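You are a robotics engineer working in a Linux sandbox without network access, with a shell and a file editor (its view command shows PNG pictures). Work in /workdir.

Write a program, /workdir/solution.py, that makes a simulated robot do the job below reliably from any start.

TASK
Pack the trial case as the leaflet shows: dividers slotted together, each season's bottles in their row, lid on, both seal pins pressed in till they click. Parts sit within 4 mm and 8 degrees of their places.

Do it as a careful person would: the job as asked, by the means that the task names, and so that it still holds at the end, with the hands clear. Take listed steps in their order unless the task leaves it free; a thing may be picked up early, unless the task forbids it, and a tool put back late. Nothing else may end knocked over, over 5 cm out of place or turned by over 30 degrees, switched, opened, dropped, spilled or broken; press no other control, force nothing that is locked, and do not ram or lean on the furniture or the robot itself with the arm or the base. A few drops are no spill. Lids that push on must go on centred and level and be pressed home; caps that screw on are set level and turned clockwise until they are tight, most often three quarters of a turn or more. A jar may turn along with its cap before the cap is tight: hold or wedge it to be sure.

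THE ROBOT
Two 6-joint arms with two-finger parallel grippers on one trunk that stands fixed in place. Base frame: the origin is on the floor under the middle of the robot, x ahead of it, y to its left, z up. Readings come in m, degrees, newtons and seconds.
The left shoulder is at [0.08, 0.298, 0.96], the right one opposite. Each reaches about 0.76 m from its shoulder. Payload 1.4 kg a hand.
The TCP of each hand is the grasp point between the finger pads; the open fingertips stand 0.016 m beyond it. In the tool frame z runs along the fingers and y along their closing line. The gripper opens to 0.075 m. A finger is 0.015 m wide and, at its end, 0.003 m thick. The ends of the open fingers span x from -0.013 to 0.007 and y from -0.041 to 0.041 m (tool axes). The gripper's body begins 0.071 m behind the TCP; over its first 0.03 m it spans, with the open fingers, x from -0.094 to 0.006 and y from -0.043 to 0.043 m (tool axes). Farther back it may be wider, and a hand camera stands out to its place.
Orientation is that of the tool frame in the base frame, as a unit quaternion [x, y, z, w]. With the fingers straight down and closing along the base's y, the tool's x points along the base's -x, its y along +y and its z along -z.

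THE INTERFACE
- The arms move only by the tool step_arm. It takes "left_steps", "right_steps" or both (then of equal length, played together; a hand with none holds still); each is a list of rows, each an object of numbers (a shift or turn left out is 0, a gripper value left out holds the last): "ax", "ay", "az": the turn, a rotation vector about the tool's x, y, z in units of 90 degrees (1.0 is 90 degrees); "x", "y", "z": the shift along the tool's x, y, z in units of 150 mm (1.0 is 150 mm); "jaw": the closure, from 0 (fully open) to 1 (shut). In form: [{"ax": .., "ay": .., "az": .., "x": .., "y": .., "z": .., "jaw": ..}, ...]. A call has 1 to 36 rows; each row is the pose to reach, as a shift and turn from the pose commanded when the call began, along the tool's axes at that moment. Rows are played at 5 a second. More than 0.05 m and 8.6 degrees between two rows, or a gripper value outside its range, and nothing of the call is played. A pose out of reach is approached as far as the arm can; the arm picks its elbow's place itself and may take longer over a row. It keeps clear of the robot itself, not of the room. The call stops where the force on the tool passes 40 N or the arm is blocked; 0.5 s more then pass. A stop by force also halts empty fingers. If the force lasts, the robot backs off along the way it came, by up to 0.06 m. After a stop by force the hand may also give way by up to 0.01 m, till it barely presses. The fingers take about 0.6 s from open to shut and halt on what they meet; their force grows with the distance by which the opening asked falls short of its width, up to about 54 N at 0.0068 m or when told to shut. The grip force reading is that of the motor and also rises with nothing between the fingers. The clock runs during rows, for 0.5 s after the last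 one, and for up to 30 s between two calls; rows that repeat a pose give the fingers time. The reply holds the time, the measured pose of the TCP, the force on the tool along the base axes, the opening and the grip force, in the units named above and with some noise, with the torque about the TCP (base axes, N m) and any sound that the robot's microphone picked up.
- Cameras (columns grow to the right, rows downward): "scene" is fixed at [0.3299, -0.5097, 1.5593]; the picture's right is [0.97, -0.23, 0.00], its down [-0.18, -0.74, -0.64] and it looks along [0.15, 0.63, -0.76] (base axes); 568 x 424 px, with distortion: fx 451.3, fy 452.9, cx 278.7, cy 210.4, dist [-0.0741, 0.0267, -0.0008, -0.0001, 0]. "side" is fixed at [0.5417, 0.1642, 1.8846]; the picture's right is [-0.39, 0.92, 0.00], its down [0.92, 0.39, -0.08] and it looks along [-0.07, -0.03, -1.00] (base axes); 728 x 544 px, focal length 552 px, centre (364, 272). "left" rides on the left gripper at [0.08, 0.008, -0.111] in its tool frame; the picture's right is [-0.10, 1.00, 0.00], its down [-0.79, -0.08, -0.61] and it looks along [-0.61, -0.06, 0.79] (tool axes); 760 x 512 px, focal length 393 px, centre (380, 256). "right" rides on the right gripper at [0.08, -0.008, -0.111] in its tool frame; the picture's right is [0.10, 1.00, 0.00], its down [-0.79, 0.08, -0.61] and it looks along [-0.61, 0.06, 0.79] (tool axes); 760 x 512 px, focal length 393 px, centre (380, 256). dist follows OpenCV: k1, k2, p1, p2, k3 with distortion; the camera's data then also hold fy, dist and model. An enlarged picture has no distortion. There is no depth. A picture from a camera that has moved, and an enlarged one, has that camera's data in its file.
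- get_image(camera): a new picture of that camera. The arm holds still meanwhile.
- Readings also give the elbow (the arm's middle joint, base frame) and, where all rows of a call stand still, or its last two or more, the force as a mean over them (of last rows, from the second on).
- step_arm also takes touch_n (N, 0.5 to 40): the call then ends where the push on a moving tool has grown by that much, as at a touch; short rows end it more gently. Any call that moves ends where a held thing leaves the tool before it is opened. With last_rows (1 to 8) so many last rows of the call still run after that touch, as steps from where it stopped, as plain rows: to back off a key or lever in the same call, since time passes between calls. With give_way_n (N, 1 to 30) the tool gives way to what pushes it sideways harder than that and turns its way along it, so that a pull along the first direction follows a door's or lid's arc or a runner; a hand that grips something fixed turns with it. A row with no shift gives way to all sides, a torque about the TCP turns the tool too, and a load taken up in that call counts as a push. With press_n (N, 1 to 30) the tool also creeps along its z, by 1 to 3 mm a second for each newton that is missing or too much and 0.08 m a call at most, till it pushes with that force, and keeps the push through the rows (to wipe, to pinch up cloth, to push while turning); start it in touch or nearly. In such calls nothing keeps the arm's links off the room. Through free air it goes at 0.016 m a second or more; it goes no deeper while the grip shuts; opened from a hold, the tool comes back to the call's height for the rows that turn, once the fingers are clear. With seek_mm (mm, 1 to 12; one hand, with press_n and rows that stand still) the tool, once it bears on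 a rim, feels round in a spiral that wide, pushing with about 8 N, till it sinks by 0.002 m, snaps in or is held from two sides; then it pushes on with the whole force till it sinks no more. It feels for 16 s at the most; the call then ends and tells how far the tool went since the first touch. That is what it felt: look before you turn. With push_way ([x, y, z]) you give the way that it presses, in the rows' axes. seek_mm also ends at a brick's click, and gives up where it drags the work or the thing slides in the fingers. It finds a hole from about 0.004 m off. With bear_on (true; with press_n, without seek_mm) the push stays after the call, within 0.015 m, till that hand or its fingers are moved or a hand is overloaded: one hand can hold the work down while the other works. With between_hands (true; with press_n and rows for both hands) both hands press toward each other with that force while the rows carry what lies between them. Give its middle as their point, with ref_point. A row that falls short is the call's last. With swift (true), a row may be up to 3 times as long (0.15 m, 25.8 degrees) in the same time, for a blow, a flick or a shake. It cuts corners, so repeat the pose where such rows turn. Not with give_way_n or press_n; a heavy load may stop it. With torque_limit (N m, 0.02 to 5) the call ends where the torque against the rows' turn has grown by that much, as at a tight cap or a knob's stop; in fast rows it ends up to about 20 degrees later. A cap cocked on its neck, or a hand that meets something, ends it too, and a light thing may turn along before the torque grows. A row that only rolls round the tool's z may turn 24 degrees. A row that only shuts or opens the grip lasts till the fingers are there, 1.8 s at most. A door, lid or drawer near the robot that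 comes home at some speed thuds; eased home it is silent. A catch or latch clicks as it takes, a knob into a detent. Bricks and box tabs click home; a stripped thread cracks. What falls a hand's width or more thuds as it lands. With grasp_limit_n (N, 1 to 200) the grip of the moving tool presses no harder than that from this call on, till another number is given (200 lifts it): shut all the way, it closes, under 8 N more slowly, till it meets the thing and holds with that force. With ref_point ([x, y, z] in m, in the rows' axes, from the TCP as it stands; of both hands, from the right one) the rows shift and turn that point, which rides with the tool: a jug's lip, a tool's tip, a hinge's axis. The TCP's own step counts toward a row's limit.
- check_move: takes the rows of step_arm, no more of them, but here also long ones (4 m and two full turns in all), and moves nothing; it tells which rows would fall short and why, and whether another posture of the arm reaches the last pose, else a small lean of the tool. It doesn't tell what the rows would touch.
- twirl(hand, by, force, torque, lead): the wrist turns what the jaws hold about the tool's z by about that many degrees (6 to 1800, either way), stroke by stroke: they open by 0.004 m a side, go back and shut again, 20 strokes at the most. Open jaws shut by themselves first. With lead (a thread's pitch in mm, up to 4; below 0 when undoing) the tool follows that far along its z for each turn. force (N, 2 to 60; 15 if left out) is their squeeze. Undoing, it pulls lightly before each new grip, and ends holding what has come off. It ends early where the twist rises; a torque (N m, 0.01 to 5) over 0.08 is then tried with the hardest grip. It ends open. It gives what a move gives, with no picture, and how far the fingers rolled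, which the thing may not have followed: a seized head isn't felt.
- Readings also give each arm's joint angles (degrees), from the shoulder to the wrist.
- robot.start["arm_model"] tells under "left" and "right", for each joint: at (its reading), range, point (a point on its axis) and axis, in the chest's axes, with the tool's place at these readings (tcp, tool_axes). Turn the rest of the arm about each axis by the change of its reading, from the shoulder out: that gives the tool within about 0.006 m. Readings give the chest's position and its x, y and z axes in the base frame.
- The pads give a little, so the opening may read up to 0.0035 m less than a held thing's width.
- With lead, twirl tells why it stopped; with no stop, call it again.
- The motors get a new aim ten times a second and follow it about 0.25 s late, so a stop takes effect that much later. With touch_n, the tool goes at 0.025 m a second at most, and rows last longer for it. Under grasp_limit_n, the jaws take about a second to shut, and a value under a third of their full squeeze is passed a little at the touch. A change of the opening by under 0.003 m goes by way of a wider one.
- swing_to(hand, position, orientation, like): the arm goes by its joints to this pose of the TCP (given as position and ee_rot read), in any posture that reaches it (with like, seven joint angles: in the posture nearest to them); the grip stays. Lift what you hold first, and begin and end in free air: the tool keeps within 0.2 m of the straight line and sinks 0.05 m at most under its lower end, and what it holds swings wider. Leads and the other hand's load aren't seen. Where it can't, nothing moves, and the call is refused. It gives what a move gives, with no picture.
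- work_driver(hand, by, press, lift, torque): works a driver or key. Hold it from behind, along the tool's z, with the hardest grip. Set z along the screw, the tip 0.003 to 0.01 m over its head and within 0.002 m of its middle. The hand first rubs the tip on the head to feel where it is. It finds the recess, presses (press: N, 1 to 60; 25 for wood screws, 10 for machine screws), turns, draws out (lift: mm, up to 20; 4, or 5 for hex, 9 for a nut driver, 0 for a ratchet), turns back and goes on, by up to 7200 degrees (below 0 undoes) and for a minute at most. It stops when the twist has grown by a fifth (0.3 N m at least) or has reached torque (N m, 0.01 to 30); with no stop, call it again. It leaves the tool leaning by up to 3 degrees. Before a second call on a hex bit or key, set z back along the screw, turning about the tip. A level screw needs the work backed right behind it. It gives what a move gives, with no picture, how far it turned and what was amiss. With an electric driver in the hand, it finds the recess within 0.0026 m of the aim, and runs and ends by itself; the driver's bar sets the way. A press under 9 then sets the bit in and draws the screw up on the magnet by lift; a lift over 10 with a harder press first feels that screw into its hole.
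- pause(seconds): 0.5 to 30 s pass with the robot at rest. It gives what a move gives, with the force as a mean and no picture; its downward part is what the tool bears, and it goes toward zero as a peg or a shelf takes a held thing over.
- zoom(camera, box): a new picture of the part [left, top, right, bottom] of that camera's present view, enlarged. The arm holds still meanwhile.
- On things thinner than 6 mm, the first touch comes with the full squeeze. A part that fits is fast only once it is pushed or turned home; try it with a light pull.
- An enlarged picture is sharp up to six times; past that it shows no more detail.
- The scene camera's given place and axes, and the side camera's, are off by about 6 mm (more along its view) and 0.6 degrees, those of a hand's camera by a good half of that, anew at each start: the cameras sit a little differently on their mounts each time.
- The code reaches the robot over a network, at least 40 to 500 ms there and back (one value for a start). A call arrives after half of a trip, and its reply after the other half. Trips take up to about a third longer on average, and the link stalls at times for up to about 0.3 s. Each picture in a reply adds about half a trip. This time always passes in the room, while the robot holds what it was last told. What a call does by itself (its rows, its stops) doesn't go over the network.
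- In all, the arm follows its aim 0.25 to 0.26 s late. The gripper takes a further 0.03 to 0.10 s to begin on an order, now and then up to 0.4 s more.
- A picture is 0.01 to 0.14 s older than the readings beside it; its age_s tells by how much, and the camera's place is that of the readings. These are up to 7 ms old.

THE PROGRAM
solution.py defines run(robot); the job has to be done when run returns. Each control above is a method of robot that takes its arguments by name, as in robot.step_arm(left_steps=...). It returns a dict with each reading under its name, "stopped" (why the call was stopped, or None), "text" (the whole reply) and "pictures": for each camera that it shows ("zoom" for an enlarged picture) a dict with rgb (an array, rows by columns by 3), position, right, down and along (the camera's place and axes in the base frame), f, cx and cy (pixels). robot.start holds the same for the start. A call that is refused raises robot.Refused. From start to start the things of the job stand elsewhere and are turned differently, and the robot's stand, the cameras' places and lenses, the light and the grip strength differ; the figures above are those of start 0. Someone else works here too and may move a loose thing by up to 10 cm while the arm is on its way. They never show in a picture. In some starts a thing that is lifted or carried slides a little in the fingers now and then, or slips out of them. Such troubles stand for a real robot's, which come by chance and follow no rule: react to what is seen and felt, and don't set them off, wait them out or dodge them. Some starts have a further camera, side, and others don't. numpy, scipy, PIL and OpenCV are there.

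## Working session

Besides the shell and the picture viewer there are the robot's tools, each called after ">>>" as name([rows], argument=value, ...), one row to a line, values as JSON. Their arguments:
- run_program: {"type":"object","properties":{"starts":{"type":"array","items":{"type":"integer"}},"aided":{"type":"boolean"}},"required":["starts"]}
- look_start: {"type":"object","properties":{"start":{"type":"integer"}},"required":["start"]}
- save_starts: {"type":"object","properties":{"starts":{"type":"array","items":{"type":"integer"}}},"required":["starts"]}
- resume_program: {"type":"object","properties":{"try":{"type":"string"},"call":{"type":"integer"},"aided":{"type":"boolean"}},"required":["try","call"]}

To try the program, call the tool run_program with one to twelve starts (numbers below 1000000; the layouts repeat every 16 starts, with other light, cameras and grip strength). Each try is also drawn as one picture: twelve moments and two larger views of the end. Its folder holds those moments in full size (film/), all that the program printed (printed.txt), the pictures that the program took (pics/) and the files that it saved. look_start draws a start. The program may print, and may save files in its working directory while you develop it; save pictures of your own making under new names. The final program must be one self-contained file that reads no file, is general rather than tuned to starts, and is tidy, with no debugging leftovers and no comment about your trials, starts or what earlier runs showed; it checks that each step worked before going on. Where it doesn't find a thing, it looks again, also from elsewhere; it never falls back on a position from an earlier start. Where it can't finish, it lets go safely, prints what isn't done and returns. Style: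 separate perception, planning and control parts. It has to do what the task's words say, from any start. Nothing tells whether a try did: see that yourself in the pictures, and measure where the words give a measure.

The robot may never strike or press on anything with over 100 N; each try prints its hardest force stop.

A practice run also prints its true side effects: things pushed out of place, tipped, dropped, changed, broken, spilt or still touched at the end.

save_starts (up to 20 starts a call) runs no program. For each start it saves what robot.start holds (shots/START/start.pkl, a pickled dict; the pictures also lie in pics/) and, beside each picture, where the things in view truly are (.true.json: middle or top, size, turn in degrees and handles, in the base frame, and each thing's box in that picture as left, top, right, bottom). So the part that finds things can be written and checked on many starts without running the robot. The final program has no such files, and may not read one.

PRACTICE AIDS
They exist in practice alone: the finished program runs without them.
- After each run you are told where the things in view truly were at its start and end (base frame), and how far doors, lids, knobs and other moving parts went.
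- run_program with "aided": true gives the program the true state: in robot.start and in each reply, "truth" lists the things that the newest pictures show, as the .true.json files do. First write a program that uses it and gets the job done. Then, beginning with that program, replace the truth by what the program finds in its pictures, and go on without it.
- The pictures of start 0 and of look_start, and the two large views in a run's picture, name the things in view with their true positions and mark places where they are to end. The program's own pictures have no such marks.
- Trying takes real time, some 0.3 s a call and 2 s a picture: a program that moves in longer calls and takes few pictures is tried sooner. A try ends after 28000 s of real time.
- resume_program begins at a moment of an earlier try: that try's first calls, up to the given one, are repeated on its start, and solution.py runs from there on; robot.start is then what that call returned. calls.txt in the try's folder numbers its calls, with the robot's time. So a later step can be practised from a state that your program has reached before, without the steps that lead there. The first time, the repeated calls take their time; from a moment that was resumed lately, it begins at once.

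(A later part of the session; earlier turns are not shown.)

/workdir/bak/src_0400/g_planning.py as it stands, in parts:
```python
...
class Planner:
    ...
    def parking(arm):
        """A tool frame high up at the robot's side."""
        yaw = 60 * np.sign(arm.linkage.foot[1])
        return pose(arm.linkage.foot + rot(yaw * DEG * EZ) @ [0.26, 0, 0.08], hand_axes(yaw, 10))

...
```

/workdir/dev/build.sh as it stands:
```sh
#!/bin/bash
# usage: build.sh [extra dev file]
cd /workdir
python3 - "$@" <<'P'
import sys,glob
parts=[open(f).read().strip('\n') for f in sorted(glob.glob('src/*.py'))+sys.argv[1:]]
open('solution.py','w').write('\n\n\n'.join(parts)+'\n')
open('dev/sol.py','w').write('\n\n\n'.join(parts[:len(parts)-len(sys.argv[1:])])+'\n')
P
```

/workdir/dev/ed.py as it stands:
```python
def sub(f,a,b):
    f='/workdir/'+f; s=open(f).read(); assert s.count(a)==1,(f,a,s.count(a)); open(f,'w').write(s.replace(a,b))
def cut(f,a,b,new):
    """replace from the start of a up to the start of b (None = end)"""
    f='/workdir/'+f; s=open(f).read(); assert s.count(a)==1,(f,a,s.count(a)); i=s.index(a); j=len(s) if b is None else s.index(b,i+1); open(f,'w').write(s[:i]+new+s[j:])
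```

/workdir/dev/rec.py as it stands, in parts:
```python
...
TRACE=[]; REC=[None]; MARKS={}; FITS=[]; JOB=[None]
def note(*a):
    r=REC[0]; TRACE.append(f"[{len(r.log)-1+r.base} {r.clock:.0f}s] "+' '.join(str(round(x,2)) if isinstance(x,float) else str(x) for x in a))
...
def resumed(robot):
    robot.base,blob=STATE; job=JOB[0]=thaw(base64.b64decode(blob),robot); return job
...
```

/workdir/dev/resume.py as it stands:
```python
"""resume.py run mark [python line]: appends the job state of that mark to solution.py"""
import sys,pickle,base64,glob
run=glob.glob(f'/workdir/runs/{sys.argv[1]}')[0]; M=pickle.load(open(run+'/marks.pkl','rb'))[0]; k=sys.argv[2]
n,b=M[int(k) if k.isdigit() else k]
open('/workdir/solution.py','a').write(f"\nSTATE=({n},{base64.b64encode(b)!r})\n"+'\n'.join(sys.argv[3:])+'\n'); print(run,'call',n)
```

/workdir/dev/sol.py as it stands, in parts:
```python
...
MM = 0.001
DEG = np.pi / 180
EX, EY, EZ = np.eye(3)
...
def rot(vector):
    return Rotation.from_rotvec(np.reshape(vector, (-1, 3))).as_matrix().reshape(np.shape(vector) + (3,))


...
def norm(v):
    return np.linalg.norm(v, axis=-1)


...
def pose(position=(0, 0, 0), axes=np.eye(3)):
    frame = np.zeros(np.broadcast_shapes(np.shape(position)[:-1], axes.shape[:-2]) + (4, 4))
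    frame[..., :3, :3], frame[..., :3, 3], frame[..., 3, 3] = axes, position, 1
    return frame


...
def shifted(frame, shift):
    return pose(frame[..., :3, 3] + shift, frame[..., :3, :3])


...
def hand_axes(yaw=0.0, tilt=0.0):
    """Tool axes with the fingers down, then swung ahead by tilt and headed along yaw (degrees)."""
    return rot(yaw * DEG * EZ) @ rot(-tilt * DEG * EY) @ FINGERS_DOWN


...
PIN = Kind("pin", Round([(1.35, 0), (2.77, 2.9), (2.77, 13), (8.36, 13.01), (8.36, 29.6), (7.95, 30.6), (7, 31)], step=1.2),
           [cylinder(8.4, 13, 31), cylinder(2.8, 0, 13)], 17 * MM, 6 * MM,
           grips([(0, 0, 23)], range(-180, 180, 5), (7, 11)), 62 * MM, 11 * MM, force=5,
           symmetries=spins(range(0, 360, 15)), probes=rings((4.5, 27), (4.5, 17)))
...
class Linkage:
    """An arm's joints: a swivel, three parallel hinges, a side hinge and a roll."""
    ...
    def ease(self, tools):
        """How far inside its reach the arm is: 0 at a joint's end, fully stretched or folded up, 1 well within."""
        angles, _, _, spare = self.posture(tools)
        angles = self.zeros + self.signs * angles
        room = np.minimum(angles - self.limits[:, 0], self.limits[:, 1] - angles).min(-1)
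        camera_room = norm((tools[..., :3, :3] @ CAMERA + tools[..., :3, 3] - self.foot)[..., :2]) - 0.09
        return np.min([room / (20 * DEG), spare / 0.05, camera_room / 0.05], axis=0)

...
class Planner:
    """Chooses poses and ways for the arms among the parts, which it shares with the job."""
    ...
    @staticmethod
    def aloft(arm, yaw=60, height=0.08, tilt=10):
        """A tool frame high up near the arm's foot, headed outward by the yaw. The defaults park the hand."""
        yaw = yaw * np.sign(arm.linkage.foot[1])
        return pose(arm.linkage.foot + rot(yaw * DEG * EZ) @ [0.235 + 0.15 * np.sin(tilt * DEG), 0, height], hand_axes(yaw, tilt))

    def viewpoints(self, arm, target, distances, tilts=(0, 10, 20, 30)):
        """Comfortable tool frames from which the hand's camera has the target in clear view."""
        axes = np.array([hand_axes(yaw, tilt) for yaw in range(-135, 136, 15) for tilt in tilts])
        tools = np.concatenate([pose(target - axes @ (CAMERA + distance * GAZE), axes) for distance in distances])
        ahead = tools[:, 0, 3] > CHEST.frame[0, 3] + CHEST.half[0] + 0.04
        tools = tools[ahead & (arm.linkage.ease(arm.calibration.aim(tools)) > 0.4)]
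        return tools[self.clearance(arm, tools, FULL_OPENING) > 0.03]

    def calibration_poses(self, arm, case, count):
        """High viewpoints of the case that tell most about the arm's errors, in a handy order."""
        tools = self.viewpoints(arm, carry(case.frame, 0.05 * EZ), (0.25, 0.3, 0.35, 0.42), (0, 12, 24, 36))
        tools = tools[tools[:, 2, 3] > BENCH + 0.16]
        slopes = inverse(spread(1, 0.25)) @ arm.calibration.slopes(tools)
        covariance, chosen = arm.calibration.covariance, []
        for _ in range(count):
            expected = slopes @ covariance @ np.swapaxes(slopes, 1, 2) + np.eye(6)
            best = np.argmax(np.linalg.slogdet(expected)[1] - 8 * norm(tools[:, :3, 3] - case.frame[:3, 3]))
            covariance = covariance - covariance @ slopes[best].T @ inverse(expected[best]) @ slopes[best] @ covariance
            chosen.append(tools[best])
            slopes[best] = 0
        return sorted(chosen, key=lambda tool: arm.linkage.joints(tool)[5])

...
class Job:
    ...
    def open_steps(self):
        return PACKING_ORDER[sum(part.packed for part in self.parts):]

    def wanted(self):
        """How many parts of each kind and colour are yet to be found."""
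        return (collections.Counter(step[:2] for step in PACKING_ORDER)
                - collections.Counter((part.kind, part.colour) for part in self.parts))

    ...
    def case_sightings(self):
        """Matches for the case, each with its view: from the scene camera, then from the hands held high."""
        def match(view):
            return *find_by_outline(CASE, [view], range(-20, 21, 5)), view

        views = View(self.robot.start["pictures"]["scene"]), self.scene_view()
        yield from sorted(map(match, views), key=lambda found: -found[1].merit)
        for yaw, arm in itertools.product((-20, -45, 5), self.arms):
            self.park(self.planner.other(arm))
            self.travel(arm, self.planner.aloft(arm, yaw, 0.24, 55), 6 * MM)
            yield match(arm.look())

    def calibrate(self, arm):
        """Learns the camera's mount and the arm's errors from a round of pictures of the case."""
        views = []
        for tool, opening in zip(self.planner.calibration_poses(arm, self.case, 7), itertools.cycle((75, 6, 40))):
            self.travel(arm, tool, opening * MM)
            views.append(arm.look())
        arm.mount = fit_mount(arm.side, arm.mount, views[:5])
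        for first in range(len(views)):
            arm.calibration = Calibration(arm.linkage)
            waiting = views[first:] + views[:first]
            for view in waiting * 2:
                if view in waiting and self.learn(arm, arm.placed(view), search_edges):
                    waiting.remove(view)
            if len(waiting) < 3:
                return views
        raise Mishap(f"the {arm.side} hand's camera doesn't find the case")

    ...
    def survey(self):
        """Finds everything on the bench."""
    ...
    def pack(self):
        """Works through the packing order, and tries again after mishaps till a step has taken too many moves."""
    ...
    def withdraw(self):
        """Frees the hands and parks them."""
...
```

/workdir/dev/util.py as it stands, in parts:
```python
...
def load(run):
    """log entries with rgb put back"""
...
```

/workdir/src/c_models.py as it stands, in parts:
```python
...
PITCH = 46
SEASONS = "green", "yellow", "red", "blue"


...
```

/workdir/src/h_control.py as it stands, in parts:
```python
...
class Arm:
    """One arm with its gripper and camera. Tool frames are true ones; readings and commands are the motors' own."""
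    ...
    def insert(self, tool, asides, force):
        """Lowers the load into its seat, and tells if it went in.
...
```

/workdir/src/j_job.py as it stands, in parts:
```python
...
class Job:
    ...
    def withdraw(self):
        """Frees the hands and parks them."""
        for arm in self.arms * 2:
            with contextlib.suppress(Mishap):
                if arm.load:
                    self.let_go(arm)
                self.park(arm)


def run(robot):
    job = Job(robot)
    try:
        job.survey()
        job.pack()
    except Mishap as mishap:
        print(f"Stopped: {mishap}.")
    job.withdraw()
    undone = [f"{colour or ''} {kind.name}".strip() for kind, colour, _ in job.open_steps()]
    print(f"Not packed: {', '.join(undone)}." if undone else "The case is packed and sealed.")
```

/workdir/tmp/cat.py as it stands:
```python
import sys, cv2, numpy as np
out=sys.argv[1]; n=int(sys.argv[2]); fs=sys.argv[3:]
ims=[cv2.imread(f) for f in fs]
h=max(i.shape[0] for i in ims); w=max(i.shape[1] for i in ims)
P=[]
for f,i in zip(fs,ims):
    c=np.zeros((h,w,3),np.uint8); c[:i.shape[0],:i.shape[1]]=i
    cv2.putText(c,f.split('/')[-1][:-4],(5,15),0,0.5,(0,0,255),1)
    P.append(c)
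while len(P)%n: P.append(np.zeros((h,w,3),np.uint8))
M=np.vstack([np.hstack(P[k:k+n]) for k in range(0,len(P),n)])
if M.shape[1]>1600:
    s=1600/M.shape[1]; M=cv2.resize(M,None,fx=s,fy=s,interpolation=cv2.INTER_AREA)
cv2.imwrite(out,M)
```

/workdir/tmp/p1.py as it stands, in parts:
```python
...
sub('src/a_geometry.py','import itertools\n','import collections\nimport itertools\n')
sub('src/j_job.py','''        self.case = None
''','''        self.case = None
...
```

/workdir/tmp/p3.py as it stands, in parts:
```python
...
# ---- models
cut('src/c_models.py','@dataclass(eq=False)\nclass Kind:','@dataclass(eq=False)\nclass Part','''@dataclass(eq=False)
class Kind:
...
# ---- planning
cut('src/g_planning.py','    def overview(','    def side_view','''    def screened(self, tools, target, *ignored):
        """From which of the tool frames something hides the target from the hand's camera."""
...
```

View /workdir/tmp/a.png

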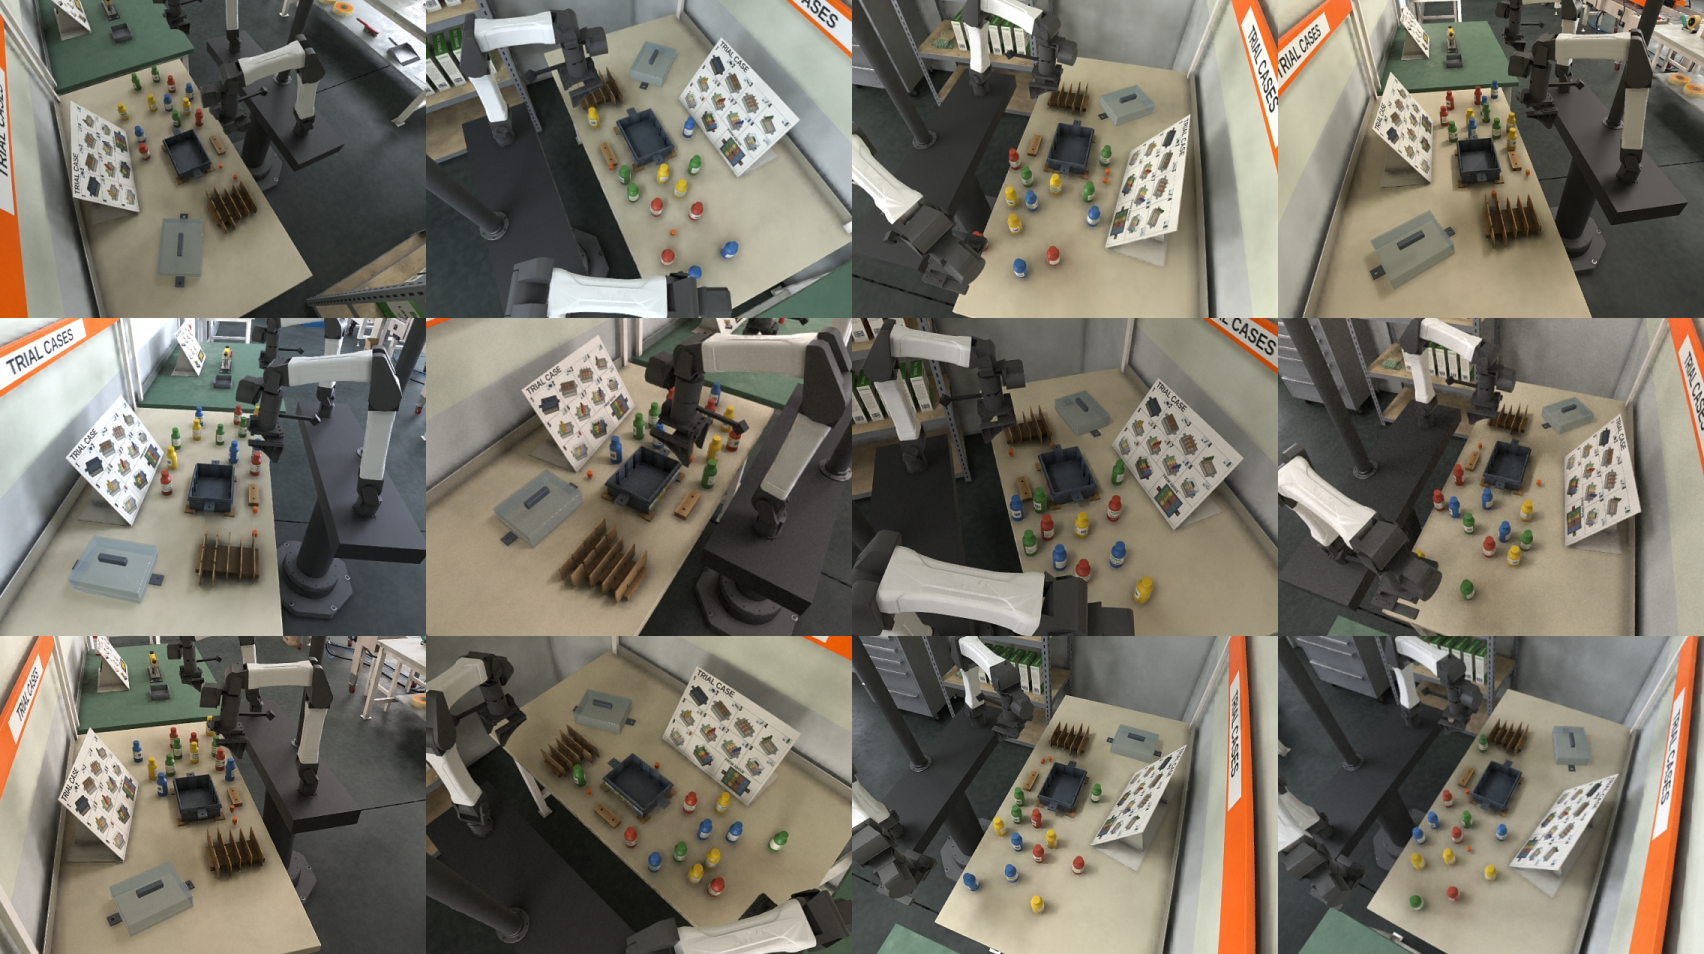

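```bash
cd /workdir && cat dev/ed.py && python3 - <<'E'
import sys; sys.path.insert(0,'dev')
from ed import *
sub('src/j_job.py','''        for arm in self.arms * 2:
            with contextlib.suppress(Mishap):
''','''        for arm in self.arms * 2:
            with contextlib.suppress(Mishap, ValueError):
''')
sub('src/j_job.py','''    except Mishap as mishap:
        print(f"Stopped: {mishap}.")
''','''    except Exception as trouble:  # whatever stops the job, the hands still have to let go and get clear
        print(f"Stopped: {trouble}.")
''')
sub('src/c_models.py','''SEASONS = "green", "yellow", "red", "blue"
''','''SEASONS = "green", "yellow", "red", "blue"  # the rows of bottles as the leaflet shows them, from left to right
''')
E
awk 'length>125{print FILENAME":"FNR": "length}' src/*.py | wc -l;  awk 'length>120{print FILENAME":"FNR": "length}' src/*.py | wc -l
for r in 024_start48 024_start57; do grep -E "MARK|PICK" runs/$r/trace.txt | cut -c1-100 | tail -14; done
```

```text
def sub(f,a,b):
    f='/workdir/'+f; s=open(f).read(); assert s.count(a)==1,(f,a,s.count(a)); open(f,'w').write(s.replace(a,b))
def cut(f,a,b,new):
    """replace from the start of a up to the start of b (None = end)"""
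    f='/workdir/'+f; s=open(f).read(); assert s.count(a)==1,(f,a,s.count(a)); i=s.index(a); j=len(s) if b is None else s.index(b,i+1); open(f,'w').write(s[:i]+new+s[j:])
6
18
[503 1038s] MARK 21
[503 1038s] MARK 22
[507 1046s] PICK lid None left 6.11 [170.8 310.5   0. ] h33 t60 -> [ 0.  -0.  53.8] h-90 t60 
[515 1069s] MARK 23
[515 1069s] MARK 24
[516 1071s] MARK 25
[516 1071s] MARK 26
[520 1079s] PICK lid None left 5.47 [161.6 299.5   0. ] h34 t55 -> [ 0.  -0.  53.8] h-90 t55 
[553 1149s] MARK 27
[553 1149s] PICK pin orange left 1.49 [-160.2  176.3    0. ] h15 t10 -> [  0.  122.1  47.5] h90 t10 
[588 1200s] PICK pin orange left 2.31 [  0.4 123.3  49.7] h105 t-0 -> [  0.  122.1  47.5] h105 t0 
[603 1221s] MARK 28
[603 1221s] PICK pin orange left 3.8 [ -2.  166.2   0. ] h-15 t50 -> [   0.  -122.    47.5] h30 t50 
[640 1279s] PICK pin orange right 4.07 [  -1.1 -122.1   51.3] h75 t42 -> [   0.  -122.    47.5] h45 
[464 925s] MARK 16
[464 925s] PICK bottle blue right 1.67 [ -37.8 -417.5    0. ] h-0 t45 -> [  0.  -69.    4.2] h45 t45
[490 979s] MARK 17
[490 979s] PICK bottle blue right 1.13 [-153.2 -495.1    0. ] h-15 t40 -> [-46.  -69.    4.2] h45 t4
[515 1021s] MARK 18
[515 1021s] PICK lid None left 5.35 [233.1 369.2   0. ] h13 t65 -> [ 0.   0.  53.8] h-90 t65 
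[542 1078s] MARK 19
[542 1078s] PICK pin orange left 1.37 [-114.1  140.     0. ] h30 t5 -> [ -0.  122.1  47.5] h90 t5 
[577 1135s] PICK pin orange left 1.8 [  1.  121.5  51.2] h90 t0 -> [ -0.  122.1  47.5] h90 t0 
[594 1160s] MARK 20
[594 1160s] PICK pin orange left 8.01 [-145.6  145.9    8.4] h93 t0 -> [-129.4 -173.6    8.4] h-45 t
[629 1243s] MARK 21
[629 1243s] PICK pin orange right 4.59 [-128.5 -171.3   10.9] h136 t-40 -> [   0.  -122.    47.5] h3
[663 1307s] PICK pin orange right 2.82 [  -2.1 -123.6   51.7] h60 t39 -> [   0.  -122.    47.5] h60 
```

```bash
cd /workdir && export OMP_NUM_THREADS=1 && cat > dev/e9.py <<'E'
STATE=None; MODE='handcase'
def main(robot):
    if MODE=='handcase':
        old=Job.case_sightings
        Job.case_sightings=lambda j: itertools.islice(old(j),2,None)
        job=Job(robot); job.survey(); note('WANTED',dict(job.wanted())); print(len(job.parts),job.case.frame[:3,3]/MM); return
    job=resumed(robot)
    if MODE=='pinshift':
        for p in job.parts:
            if p.kind is PIN: p.frame=shifted(p.frame,np.array([0.03,-0.075,0])); break
    if MODE=='giveup':
        oldi=Arm.insert
        Arm.insert=lambda a,T,*x: False if norm((T[:3,3]-job.case.frame[:3,3])[:2])<0.11 else oldi(a,T,*x)
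        Job.ASIDES=Job.ASIDES[:1]
    try: job.pack()
    except Mishap as m: print('stopped',m)
    job.withdraw()
    print('mishaps',sum('MISHAP' in t for t in TRACE),len(job.open_steps()))
E
dev/build.sh dev/rec.py dev/e9.py
```

```text
(no output)
```

>>> run_program(starts=[2,8,10])

```text
start 2: the program ran to its end; ended at 20 s after 5 calls; force stops 0; side effects: none; picture: runs/025_start2/film.png
truly, at the start (base frame, m): long divider middle [0.443, 0.44, 0.774], turned -90.0 degrees; long divider middle [0.479, 0.44, 0.774], turned -90.0 degrees; short divider middle [0.335, 0.44, 0.774], turned -90.0 degrees; short divider middle [0.371, 0.44, 0.774], turned -90.0 degrees; short divider middle [0.407, 0.44, 0.774], turned -90.0 degrees; spring feed bottle middle [0.572, -0.158, 0.789], turned 140.0 degrees; spring feed bottle middle [0.48, -0.069, 0.789], turned -33.0 degrees; spring feed bottle middle [0.503, -0.242, 0.789], turned -35.0 degrees; summer feed bottle middle [0.348, -0.21, 0.789], turned 43.0 degrees; summer feed bottle middle [0.403, -0.061, 0.789], turned -158.0 degrees; summer feed bottle middle [0.498, -0.384, 0.789], turned -126.0 degrees; autumn feed bottle middle [0.603, 0.017, 0.789], turned -63.0 degrees; autumn feed bottle middle [0.588, -0.08, 0.789], turned -100.0 degrees; autumn feed bottle middle [0.32, 0.031, 0.789], turned 177.0 degrees; winter feed bottle middle [0.439, -0.142, 0.789], turned 10.0 degrees; winter feed bottle middle [0.617, -0.236, 0.789], turned 149.0 degrees
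truly, at the end (base frame, m): long divider middle [0.443, 0.44, 0.774], turned -90.0 degrees; long divider middle [0.479, 0.44, 0.774], turned -90.0 degrees; short divider middle [0.335, 0.44, 0.774], turned -90.0 degrees; short divider middle [0.371, 0.44, 0.774], turned -90.0 degrees; short divider middle [0.407, 0.44, 0.774], turned -90.0 degrees; spring feed bottle middle [0.572, -0.158, 0.789], turned 140.0 degrees; spring feed bottle middle [0.48, -0.069, 0.789], turned -33.0 degrees; spring feed bottle middle [0.503, -0.242, 0.789], turned -35.0 degrees; summer feed bottle middle [0.348, -0.21, 0.789], turned 43.0 degrees; summer feed bottle middle [0.403, -0.061, 0.789], turned -158.0 degrees; summer feed bottle middle [0.498, -0.384, 0.789], turned -126.0 degrees; autumn feed bottle middle [0.603, 0.017, 0.789], turned -63.0 degrees; autumn feed bottle middle [0.588, -0.08, 0.789], turned -100.0 degrees; autumn feed bottle middle [0.32, 0.031, 0.789], turned 177.0 degrees; winter feed bottle middle [0.439, -0.142, 0.789], turned 10.0 degrees; winter feed bottle middle [0.617, -0.236, 0.789], turned 149.0 degrees
ValueError: attempt to get argmax of an empty sequence

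start 8: the program ran to its end; ended at 19 s after 5 calls; force stops 0; side effects: none; picture: runs/025_start8/film.png
truly, at the start (base frame, m): long divider middle [0.443, 0.49, 0.774], turned -90.0 degrees; long divider middle [0.479, 0.49, 0.774], turned -90.0 degrees; short divider middle [0.335, 0.49, 0.774], turned -90.0 degrees; short divider middle [0.371, 0.49, 0.774], turned -90.0 degrees; short divider middle [0.407, 0.49, 0.774], turned -90.0 degrees; spring feed bottle middle [0.381, 0.004, 0.789], turned 144.0 degrees; spring feed bottle middle [0.503, -0.003, 0.789], turned -106.0 degrees; spring feed bottle middle [0.637, 0.127, 0.789], turned 164.0 degrees; summer feed bottle middle [0.644, 0.021, 0.789], turned -84.0 degrees; summer feed bottle middle [0.288, 0.164, 0.789], turned 54.0 degrees; summer feed bottle middle [0.33, -0.257, 0.789], turned -73.0 degrees; autumn feed bottle middle [0.473, -0.238, 0.789], turned 78.0 degrees; autumn feed bottle middle [0.392, -0.178, 0.789], turned -82.0 degrees; autumn feed bottle middle [0.661, -0.148, 0.789], turned -12.0 degrees; winter feed bottle middle [0.338, 0.095, 0.789], turned -17.0 degrees; winter feed bottle middle [0.548, -0.11, 0.789], turned 103.0 degrees
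truly, at the end (base frame, m): long divider middle [0.443, 0.49, 0.774], turned -90.0 degrees; long divider middle [0.479, 0.49, 0.774], turned -90.0 degrees; short divider middle [0.335, 0.49, 0.774], turned -90.0 degrees; short divider middle [0.371, 0.49, 0.774], turned -90.0 degrees; short divider middle [0.407, 0.49, 0.774], turned -90.0 degrees; spring feed bottle middle [0.381, 0.004, 0.789], turned 144.0 degrees; spring feed bottle middle [0.503, -0.003, 0.789], turned -106.0 degrees; spring feed bottle middle [0.637, 0.127, 0.789], turned 164.0 degrees; summer feed bottle middle [0.644, 0.021, 0.789], turned -84.0 degrees; summer feed bottle middle [0.288, 0.164, 0.789], turned 54.0 degrees; summer feed bottle middle [0.33, -0.257, 0.789], turned -73.0 degrees; autumn feed bottle middle [0.473, -0.238, 0.789], turned 78.0 degrees; autumn feed bottle middle [0.392, -0.178, 0.789], turned -82.0 degrees; autumn feed bottle middle [0.661, -0.148, 0.789], turned -12.0 degrees; winter feed bottle middle [0.338, 0.095, 0.789], turned -17.0 degrees; winter feed bottle middle [0.548, -0.11, 0.789], turned 103.0 degrees
ValueError: attempt to get argmax of an empty sequence

start 10: the program ran to its end; ended at 20 s after 5 calls; force stops 0; side effects: none; picture: runs/025_start10/film.png
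truly, at the start (base frame, m): long divider middle [0.443, 0.49, 0.774], turned -90.0 degrees; long divider middle [0.479, 0.49, 0.774], turned -90.0 degrees; short divider middle [0.335, 0.49, 0.774], turned -90.0 degrees; short divider middle [0.371, 0.49, 0.774], turned -90.0 degrees; short divider middle [0.407, 0.49, 0.774], turned -90.0 degrees; spring feed bottle middle [0.444, -0.002, 0.789], turned -73.0 degrees; spring feed bottle middle [0.417, -0.219, 0.789], turned -124.0 degrees; spring feed bottle middle [0.561, 0.005, 0.789], turned 79.0 degrees; summer feed bottle middle [0.449, -0.143, 0.789], turned -43.0 degrees; summer feed bottle middle [0.29, 0.23, 0.789], turned -69.0 degrees; summer feed bottle middle [0.607, -0.071, 0.789], turned -104.0 degrees; autumn feed bottle middle [0.342, -0.228, 0.789], turned 106.0 degrees; autumn feed bottle middle [0.584, -0.253, 0.789], turned 1.0 degrees; autumn feed bottle middle [0.602, 0.181, 0.789], turned 74.0 degrees; winter feed bottle middle [0.353, -0.076, 0.789], turned -109.0 degrees; winter feed bottle middle [0.321, 0.046, 0.789], turned -135.0 degrees
truly, at the end (base frame, m): long divider middle [0.443, 0.49, 0.774], turned -90.0 degrees; long divider middle [0.479, 0.49, 0.774], turned -90.0 degrees; short divider middle [0.335, 0.49, 0.774], turned -90.0 degrees; short divider middle [0.371, 0.49, 0.774], turned -90.0 degrees; short divider middle [0.407, 0.49, 0.774], turned -90.0 degrees; spring feed bottle middle [0.444, -0.002, 0.789], turned -73.0 degrees; spring feed bottle middle [0.417, -0.219, 0.789], turned -124.0 degrees; spring feed bottle middle [0.561, 0.005, 0.789], turned 79.0 degrees; summer feed bottle middle [0.449, -0.143, 0.789], turned -43.0 degrees; summer feed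 bottle middle [0.29, 0.23, 0.789], turned -69.0 degrees; summer feed bottle middle [0.607, -0.071, 0.789], turned -104.0 degrees; autumn feed bottle middle [0.342, -0.228, 0.789], turned 106.0 degrees; autumn feed bottle middle [0.584, -0.253, 0.789], turned 1.0 degrees; autumn feed bottle middle [0.602, 0.181, 0.789], turned 74.0 degrees; winter feed bottle middle [0.353, -0.076, 0.789], turned -109.0 degrees; winter feed bottle middle [0.321, 0.046, 0.789], turned -135.0 degrees
ValueError: attempt to get argmax of an empty sequence
```

```bash
cd /workdir && for s in 2 8 10; do head -6 runs/025_start$s/trace.txt | cut -c1-220; done; tail -22 runs/025_start2/trace.txt | cut -c1-200; ls runs/025_start2/pics; python3 tmp/cat.py tmp/a.png 2 runs/025_start*/pics/00[2-9]_left.png
```

```text
[3 7s] outline case [470.6 164.  740. ] [ 0.   0.  -0.9] [-2.2  3.5  0.   0.   0.  -1. ] sup 0.55 n 722
[3 7s] outline case [470.7 164.4 740. ] [ 0.   0.  -0.8] [0.1 0.  0.  0.  0.  0. ] sup 0.57 n 722
[5 20s] outline case [845.2  -5.  740. ] [ 0.  0. -5.] [-6.  -1.3  0.   0.   0.   3.8] sup 0.52 n 352
[5 20s] outline leaflet [1036.8    1.   740. ] [ 0.  0. -5.] [ 0.4 -0.   0.   0.   0.   0.1] sup 0.42 n 180
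[5 20s] Traceback (most recent call last):
  File "solution.py", line 2061, in run
[3 7s] outline case [490.3 201.4 740. ] [0.  0.  0.3] [-0.   0.4  0.   0.   0.  -0.1] sup 0.66 n 781
[3 7s] outline case [490.2 201.6 740. ] [0.  0.  0.2] [-0.1  0.   0.   0.   0.   0. ] sup 0.67 n 781
[5 18s] outline case [821.   33.7 740. ] [  0.    0.  -20.4] [-1.2  0.8  0.   0.   0.  -0.1] sup 0.56 n 176
[5 18s] outline leaflet [1108.8    7.   740. ] [0. 0. 4.] [ 2.8 -1.3  0.   0.   0.   0.6] sup 0.44 n 180
[5 18s] Traceback (most recent call last):
  File "solution.py", line 2061, in run
[3 7s] outline case [473.7 212.1 740. ] [ 0.   0.  -0.1] [ 0.  0.  0.  0.  0. -0.] sup 0.72 n 775
[3 7s] outline case [473.5 211.9 740. ] [ 0.   0.  -0.1] [-0.  0.  0.  0.  0. -0.] sup 0.74 n 775
[5 19s] outline case [862.   63.2 740. ] [  0.    0.  -18.3] [ 1.3 -0.6  0.   0.   0.   0.2] sup 0.53 n 292
[5 19s] outline leaflet [1120.7    0.9  740. ] [ 0.   0.  -7.8] [-1.3 -0.1  0.   0.   0.  -0.7] sup 0.43 n 180
[5 19s] Traceback (most recent call last):
  File "solution.py", line 2061, in run
    job=Job(robot); job.survey(); note('WANTED',dict(job.wanted())); print(len(job.parts),job.case.frame[:3,3]/MM); return
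                    ~~~~~~~~~~^^
  File "solution.py", line 1761, in survey
    earlier, views, scene = self.get_ready(), self.look_around(), self.scene_view()
                            ~~~~~~~~~~~~~~^^
  File "solution.py", line 1744, in get_ready
    return self.calibrate_both()
           ~~~~~~~~~~~~~~~~~~~^^
  File "solution.py", line 1727, in calibrate_both
    left_views = self.calibrate(left)
  File "solution.py", line 1710, in calibrate
    for tool, opening in zip(self.planner.calibration_poses(arm, self.case, 7), itertools.cycle((75, 6, 40))):
                             ~~~~~~~~~~~~~~~~~~~~~~~~~~~~~~^^^^^^^^^^^^^^^^^^^
  File "solution.py", line 1186, in calibration_poses
    best = np.argmax(np.linalg.slogdet(expected)[1] - 8 * norm(tools[:, :3, 3] - case.frame[:3, 3]))
    return _wrapfunc(a, 'argmax', axis=axis, out=out, **kwds)
    return bound(*args, **kwds)
ValueError: attempt to get argmax of an empty sequence

[5 20s] real 34.78 cpu 12.56
000_left.json
000_left.png
000_right.json
000_right.png
000_scene.json
000_scene.png
000_side.json
000_side.png
004_scene.json
004_scene.png
007_left.json
007_left.png
```

View /workdir/tmp/a.png

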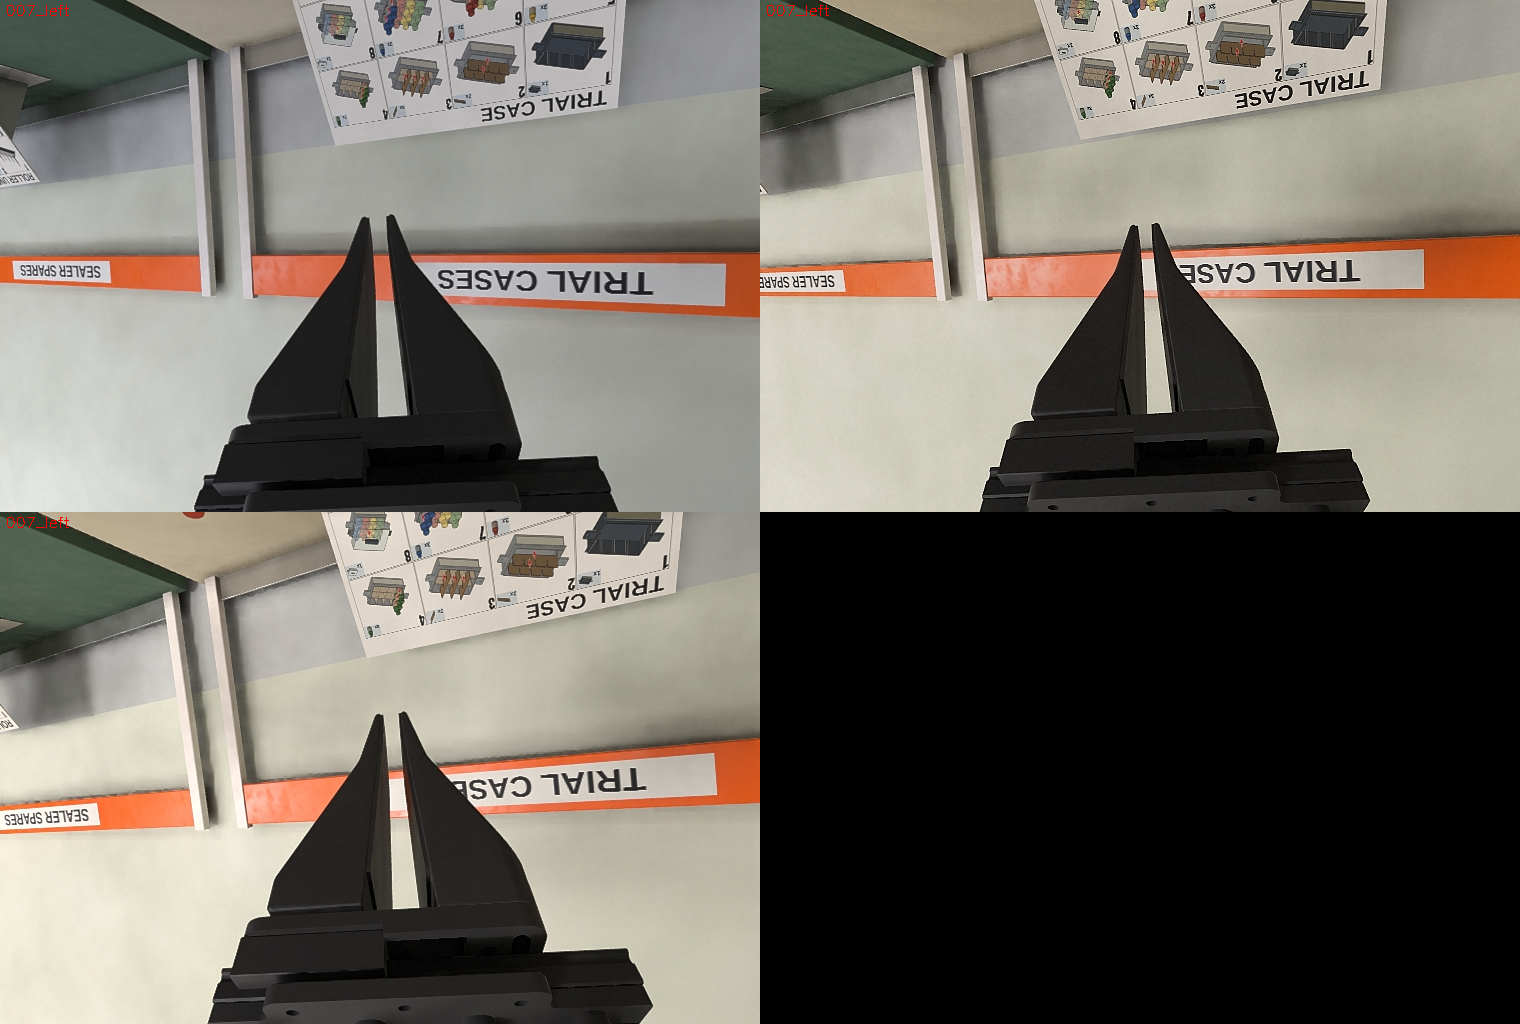

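```bash
cd /workdir && python3 - <<'E'
import sys; sys.path.insert(0,'dev')
from ed import *
cut('src/g_planning.py','    def aloft(','    def viewpoints(','''    def aloft(arm, yaw=60, height=0.08):
        """A tool frame high up near the arm's foot, headed outward by the yaw. The defaults park the hand."""
        yaw = yaw * np.sign(arm.linkage.foot[1])
        return pose(arm.linkage.foot + rot(yaw * DEG * EZ) @ [0.26, 0, height], hand_axes(yaw, 10))

''')
sub('src/g_planning.py','''        for _ in range(count):
            expected''','''        for _ in range(min(count, len(tools))):
            expected''')
sub('src/j_job.py','self.planner.aloft(arm, yaw, 0.24, 55)','self.planner.aloft(arm, yaw, 0.14)')
sub('src/j_job.py','if len(waiting) < 3:','if len(views) - len(waiting) >= 5:')
E
dev/build.sh dev/rec.py dev/e9.py; python3 - <<'E'
import sys,pickle; sys.path.insert(0,'/workdir/dev')
from sol import *
import types
L=pickle.load(open('/workdir/runs/025_start2/log.pkl','rb'))
for s in('left','right'):
    a=types.SimpleNamespace(linkage=Linkage(L[0][2],s))
    for h in(0.08,0.11,0.14,0.18):
        T=Planner.aloft(a,-20,h); print(s,h,T[:3,3].round(3),a.linkage.ease(T).round(2))
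E
```

```text
left 0.08 [0.304 0.211 0.999] 0.87
left 0.11 [0.304 0.211 1.029] 0.52
left 0.14 [0.304 0.211 1.059] 0.17
left 0.18 [0.304 0.211 1.099] -0.33
right 0.08 [ 0.304 -0.211  0.999] 0.87
right 0.11 [ 0.304 -0.211  1.029] 0.52
right 0.14 [ 0.304 -0.211  1.059] 0.17
right 0.18 [ 0.304 -0.211  1.099] -0.33
```

```bash
cd /workdir && python3 - <<'E'
import sys; sys.path.insert(0,'dev')
from ed import *
sub('src/g_planning.py','def aloft(arm, yaw=60, height=0.08):','def aloft(arm, yaw=60):')
sub('src/g_planning.py','The defaults park the hand.','The default parks the hand.')
sub('src/g_planning.py','[0.26, 0, height]','[0.26, 0, 0.08]')
sub('src/j_job.py','self.planner.aloft(arm, yaw, 0.14)','self.planner.aloft(arm, yaw)')
E
dev/build.sh dev/rec.py dev/e9.py
```

```text
(no output)
```

>>> run_program(starts=[2,8])

```text
start 2: the program ran to its end; ended at 134 s after 54 calls; force stops 0; side effects: none; picture: runs/026_start2/film.png
truly, at the start (base frame, m): long divider middle [0.443, 0.44, 0.774], turned -90.0 degrees; long divider middle [0.479, 0.44, 0.774], turned -90.0 degrees; short divider middle [0.335, 0.44, 0.774], turned -90.0 degrees; short divider middle [0.371, 0.44, 0.774], turned -90.0 degrees; short divider middle [0.407, 0.44, 0.774], turned -90.0 degrees; spring feed bottle middle [0.572, -0.158, 0.789], turned 140.0 degrees; spring feed bottle middle [0.48, -0.069, 0.789], turned -33.0 degrees; spring feed bottle middle [0.503, -0.242, 0.789], turned -35.0 degrees; summer feed bottle middle [0.348, -0.21, 0.789], turned 43.0 degrees; summer feed bottle middle [0.403, -0.061, 0.789], turned -158.0 degrees; summer feed bottle middle [0.498, -0.384, 0.789], turned -126.0 degrees; autumn feed bottle middle [0.603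, 0.017, 0.789], turned -63.0 degrees; autumn feed bottle middle [0.588, -0.08, 0.789], turned -100.0 degrees; autumn feed bottle middle [0.32, 0.031, 0.789], turned 177.0 degrees; winter feed bottle middle [0.439, -0.142, 0.789], turned 10.0 degrees; winter feed bottle middle [0.617, -0.236, 0.789], turned 149.0 degrees
truly, at the end (base frame, m): long divider middle [0.443, 0.44, 0.774], turned -90.0 degrees; long divider middle [0.479, 0.44, 0.774], turned -90.0 degrees; short divider middle [0.335, 0.44, 0.774], turned -90.0 degrees; short divider middle [0.371, 0.44, 0.774], turned -90.0 degrees; short divider middle [0.407, 0.44, 0.774], turned -90.0 degrees; spring feed bottle middle [0.572, -0.158, 0.789], turned 140.0 degrees; spring feed bottle middle [0.48, -0.069, 0.789], turned -33.0 degrees; spring feed bottle middle [0.503, -0.242, 0.789], turned -35.0 degrees; summer feed bottle middle [0.348, -0.21, 0.789], turned 43.0 degrees; summer feed bottle middle [0.403, -0.061, 0.789], turned -158.0 degrees; summer feed bottle middle [0.498, -0.384, 0.789], turned -126.0 degrees; autumn feed bottle middle [0.603, 0.017, 0.789], turned -63.0 degrees; autumn feed bottle middle [0.588, -0.08, 0.789], turned -100.0 degrees; autumn feed bottle middle [0.32, 0.031, 0.789], turned 177.0 degrees; winter feed bottle middle [0.439, -0.142, 0.789], turned 10.0 degrees; winter feed bottle middle [0.617, -0.236, 0.789], turned 149.0 degrees
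24 [486.7 143.8 740. ]

start 8: the program ran to its end; ended at 115 s after 54 calls; force stops 0; side effects: none; picture: runs/026_start8/film.png
truly, at the start (base frame, m): long divider middle [0.443, 0.49, 0.774], turned -90.0 degrees; long divider middle [0.479, 0.49, 0.774], turned -90.0 degrees; short divider middle [0.335, 0.49, 0.774], turned -90.0 degrees; short divider middle [0.371, 0.49, 0.774], turned -90.0 degrees; short divider middle [0.407, 0.49, 0.774], turned -90.0 degrees; spring feed bottle middle [0.381, 0.004, 0.789], turned 144.0 degrees; spring feed bottle middle [0.503, -0.003, 0.789], turned -106.0 degrees; spring feed bottle middle [0.637, 0.127, 0.789], turned 164.0 degrees; summer feed bottle middle [0.644, 0.021, 0.789], turned -84.0 degrees; summer feed bottle middle [0.288, 0.164, 0.789], turned 54.0 degrees; summer feed bottle middle [0.33, -0.257, 0.789], turned -73.0 degrees; autumn feed bottle middle [0.473, -0.238, 0.789], turned 78.0 degrees; autumn feed bottle middle [0.392, -0.178, 0.789], turned -82.0 degrees; autumn feed bottle middle [0.661, -0.148, 0.789], turned -12.0 degrees; winter feed bottle middle [0.338, 0.095, 0.789], turned -17.0 degrees; winter feed bottle middle [0.548, -0.11, 0.789], turned 103.0 degrees
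truly, at the end (base frame, m): long divider middle [0.443, 0.49, 0.774], turned -90.0 degrees; long divider middle [0.479, 0.49, 0.774], turned -90.0 degrees; short divider middle [0.335, 0.49, 0.774], turned -90.0 degrees; short divider middle [0.371, 0.49, 0.774], turned -90.0 degrees; short divider middle [0.407, 0.49, 0.774], turned -90.0 degrees; spring feed bottle middle [0.381, 0.004, 0.789], turned 144.0 degrees; spring feed bottle middle [0.503, -0.003, 0.789], turned -106.0 degrees; spring feed bottle middle [0.637, 0.127, 0.789], turned 164.0 degrees; summer feed bottle middle [0.644, 0.021, 0.789], turned -84.0 degrees; summer feed bottle middle [0.288, 0.164, 0.789], turned 54.0 degrees; summer feed bottle middle [0.33, -0.257, 0.789], turned -73.0 degrees; autumn feed bottle middle [0.473, -0.238, 0.789], turned 78.0 degrees; autumn feed bottle middle [0.392, -0.178, 0.789], turned -82.0 degrees; autumn feed bottle middle [0.661, -0.148, 0.789], turned -12.0 degrees; winter feed bottle middle [0.338, 0.095, 0.789], turned -17.0 degrees; winter feed bottle middle [0.548, -0.11, 0.789], turned 103.0 degrees
24 [484.5 216.1 740. ]
```

```bash
cd /workdir && for s in 2 8; do grep -E "outline|MISHAP|WANTED|cam scene|Error" runs/026_start$s/trace.txt | sed -E 's/ +/ /g' | cut -c1-160; echo; done
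```

```text
[3 7s] outline case [470.6 164. 740. ] [ 0. 0. -0.9] [-2.2 3.5 0. 0. 0. -1. ] sup 0.55 n 722
[3 7s] outline case [470.7 164.4 740. ] [ 0. 0. -0.8] [ 0. 0.1 0. 0. 0. -0. ] sup 0.56 n 722
[5 19s] outline case [473.8 149.8 740. ] [ 0. 0. -0.7] [ 0.2 0. 0. 0. 0. -0. ] sup 0.73 n 709
[5 19s] outline leaflet [649.7 113.4 740. ] [ 0. 0. -2.9] [ 0.1 -0. 0. 0. 0. 0. ] sup 0.88 n 60
[54 134s] cam scene [ 2.1 0.8 3.4 -0.2 0.1 0.3] sup 0.59 n 722
[54 134s] outline rack [417.3 435. 740. ] [ 0. 0. -0.6] [ 0. -0. 0. 0. 0. -0.] sup 0.85 n 1160
[54 134s] outline pin holder [336.7 145.3 740. ] [ 0. 0. -0.7] [ 0. -0. 0. 0. 0. -0.] sup 0.82 n 543
[54 134s] outline lid [710.4 501.3 740. ] [0. 0. 0.1] [0. 0. 0. 0. 0. 0.] sup 0.90 n 783
[54 134s] WANTED {}

[3 7s] outline case [490.3 201.4 740. ] [0. 0. 0.3] [-0. 0.4 0. 0. 0. -0.1] sup 0.66 n 781
[3 7s] outline case [490.2 201.6 740. ] [0. 0. 0.2] [-0. 0. 0. 0. 0. 0.] sup 0.67 n 781
[5 18s] outline case [469.9 194. 740. ] [0. 0. 2.] [ 1. 1.3 0. 0. 0. -0.7] sup 0.67 n 672
[5 18s] outline leaflet [694.7 178. 740. ] [0. 0. 3.5] [0.1 0. 0. 0. 0. 0. ] sup 0.83 n 67
[54 114s] cam scene [-15.6 -13.4 -7.9 -0.1 1.5 1. ] sup 0.62 n 890
[54 114s] outline rack [402.6 504.1 740. ] [0. 0. 1.7] [0. 0. 0. 0. 0. 0.] sup 0.75 n 1129
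[54 114s] outline pin holder [334.7 211.2 740. ] [0. 0. 2.] [-0. 0. 0. 0. 0. 0.] sup 0.81 n 525
[54 114s] outline lid [642. 597.2 740. ] [ 0. 0. 36.7] [ 0. -0. 0. 0. 0. 0.] sup 0.76 n 857
[54 114s] WANTED {}
```

```bash
cd /workdir && dev/build.sh dev/rec.py dev/e9.py && python3 dev/resume.py 024_start48 27 "MODE='pinshift'"; grep -E "MARK|PICK" runs/024_start48/trace.txt | cut -c1-60 | sed -n 9,16p
```

```text
/workdir/runs/024_start48 call 553
[144 327s] MARK 4
[144 327s] PICK short divider None left 1.04 [-108.2  290.4 
[168 369s] MARK 5
[168 369s] PICK short divider None left 1.03 [-72.2 290.4   
[191 407s] MARK 6
[191 407s] PICK bottle green left 0.47 [-93.  169.6   0.1] h
[215 448s] MARK 7
[215 448s] PICK bottle green left 0.23 [-116.6  -93.7    0. 
```

>>> resume_program(try="024_start48", call=553)

```text
start 48: the program ran to its end; ended at 1427 s after 173 calls; force stops 0; side effects: none; picture: runs/027_start48/film.png
truly, at the start (base frame, m): long divider middle [0.493, 0.49, 0.774], turned -90.0 degrees; long divider middle [0.529, 0.49, 0.774], turned -90.0 degrees; short divider middle [0.385, 0.49, 0.774], turned -90.0 degrees; short divider middle [0.421, 0.49, 0.774], turned -90.0 degrees; short divider middle [0.457, 0.49, 0.774], turned -90.0 degrees; spring feed bottle middle [0.698, 0.147, 0.789], turned 110.0 degrees; spring feed bottle middle [0.347, -0.034, 0.789], turned 94.0 degrees; spring feed bottle middle [0.413, 0.107, 0.789], turned -147.0 degrees; summer feed bottle middle [0.6, -0.257, 0.789], turned 162.0 degrees; summer feed bottle middle [0.51, -0.019, 0.789], turned -108.0 degrees; summer feed bottle middle [0.333, -0.167, 0.789], turned -94.0 degrees; autumn feed bottle middle [0.464, -0.163,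 0.789], turned -9.0 degrees; autumn feed bottle middle [0.409, 0.002, 0.789], turned 98.0 degrees; autumn feed bottle middle [0.628, 0.011, 0.789], turned -15.0 degrees; winter feed bottle middle [0.576, -0.141, 0.789], turned -46.0 degrees; winter feed bottle middle [0.337, 0.099, 0.789], turned -119.0 degrees
truly, at the end (base frame, m): long divider middle [0.554, 0.2, 0.772], turned 90.0 degrees; long divider middle [0.508, 0.2, 0.772], turned 90.0 degrees; short divider middle [0.531, 0.155, 0.772], turned -180.0 degrees; short divider middle [0.531, 0.201, 0.772], turned -180.0 degrees; short divider middle [0.531, 0.247, 0.772], turned -180.0 degrees; spring feed bottle middle [0.578, 0.268, 0.793], turned 124.0 degrees; spring feed bottle middle [0.485, 0.269, 0.793], turned 139.0 degrees; spring feed bottle middle [0.531, 0.269, 0.793], turned -118.0 degrees; summer feed bottle middle [0.486, 0.225, 0.793], turned -138.0 degrees; summer feed bottle middle [0.532, 0.223, 0.793], turned -33.0 degrees; summer feed bottle middle [0.578, 0.223, 0.793], turned -34.0 degrees; autumn feed bottle middle [0.533, 0.179, 0.793], turned 81.0 degrees; autumn feed bottle middle [0.578, 0.176, 0.793], turned 128.0 degrees; autumn feed bottle middle [0.486, 0.179, 0.793], turned 0.0 degrees; winter feed bottle middle [0.486, 0.133, 0.793], turned -16.0 degrees; winter feed bottle middle [0.578, 0.13, 0.793], turned -89.0 degrees
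mishaps 1 0
```

```bash
cd /workdir && grep -E "PICK|MISHAP|colour|SOUND|Error" runs/027_start48/trace.txt | sed -E 's/ +/ /g' | cut -c1-140
```

```text
[553 1149s] PICK pin orange left 1.81 [-130.2 101.3 0. ] h0 t30 -> [ 0. 122.1 47.5] h-75 t30 
[556 1158s] MISHAP the pin isn't where it was
[563 1180s] colour orange[-161 176 0]
[563 1180s] PICK pin orange left 1.51 [-160.8 176.5 0. ] h15 t0 -> [ 0. 122.1 47.5] h105 t0 
[656 1310s] PICK pin orange left 2.14 [ 0.7 121.9 52.6] h90 t1 -> [ 0. 122.1 47.5] h105 t0 
[667 1327s] SOUND snap
[672 1332s] PICK pin orange left 3.81 [ -2. 166.2 0. ] h-15 t50 -> [ 0. -122. 47.5] h30 t50 
[709 1391s] PICK pin orange right 3.81 [ -0.6 -122.3 50.7] h60 t44 -> [ 0. -122. 47.5] h45 t45 
[720 1414s] SOUND snap
```

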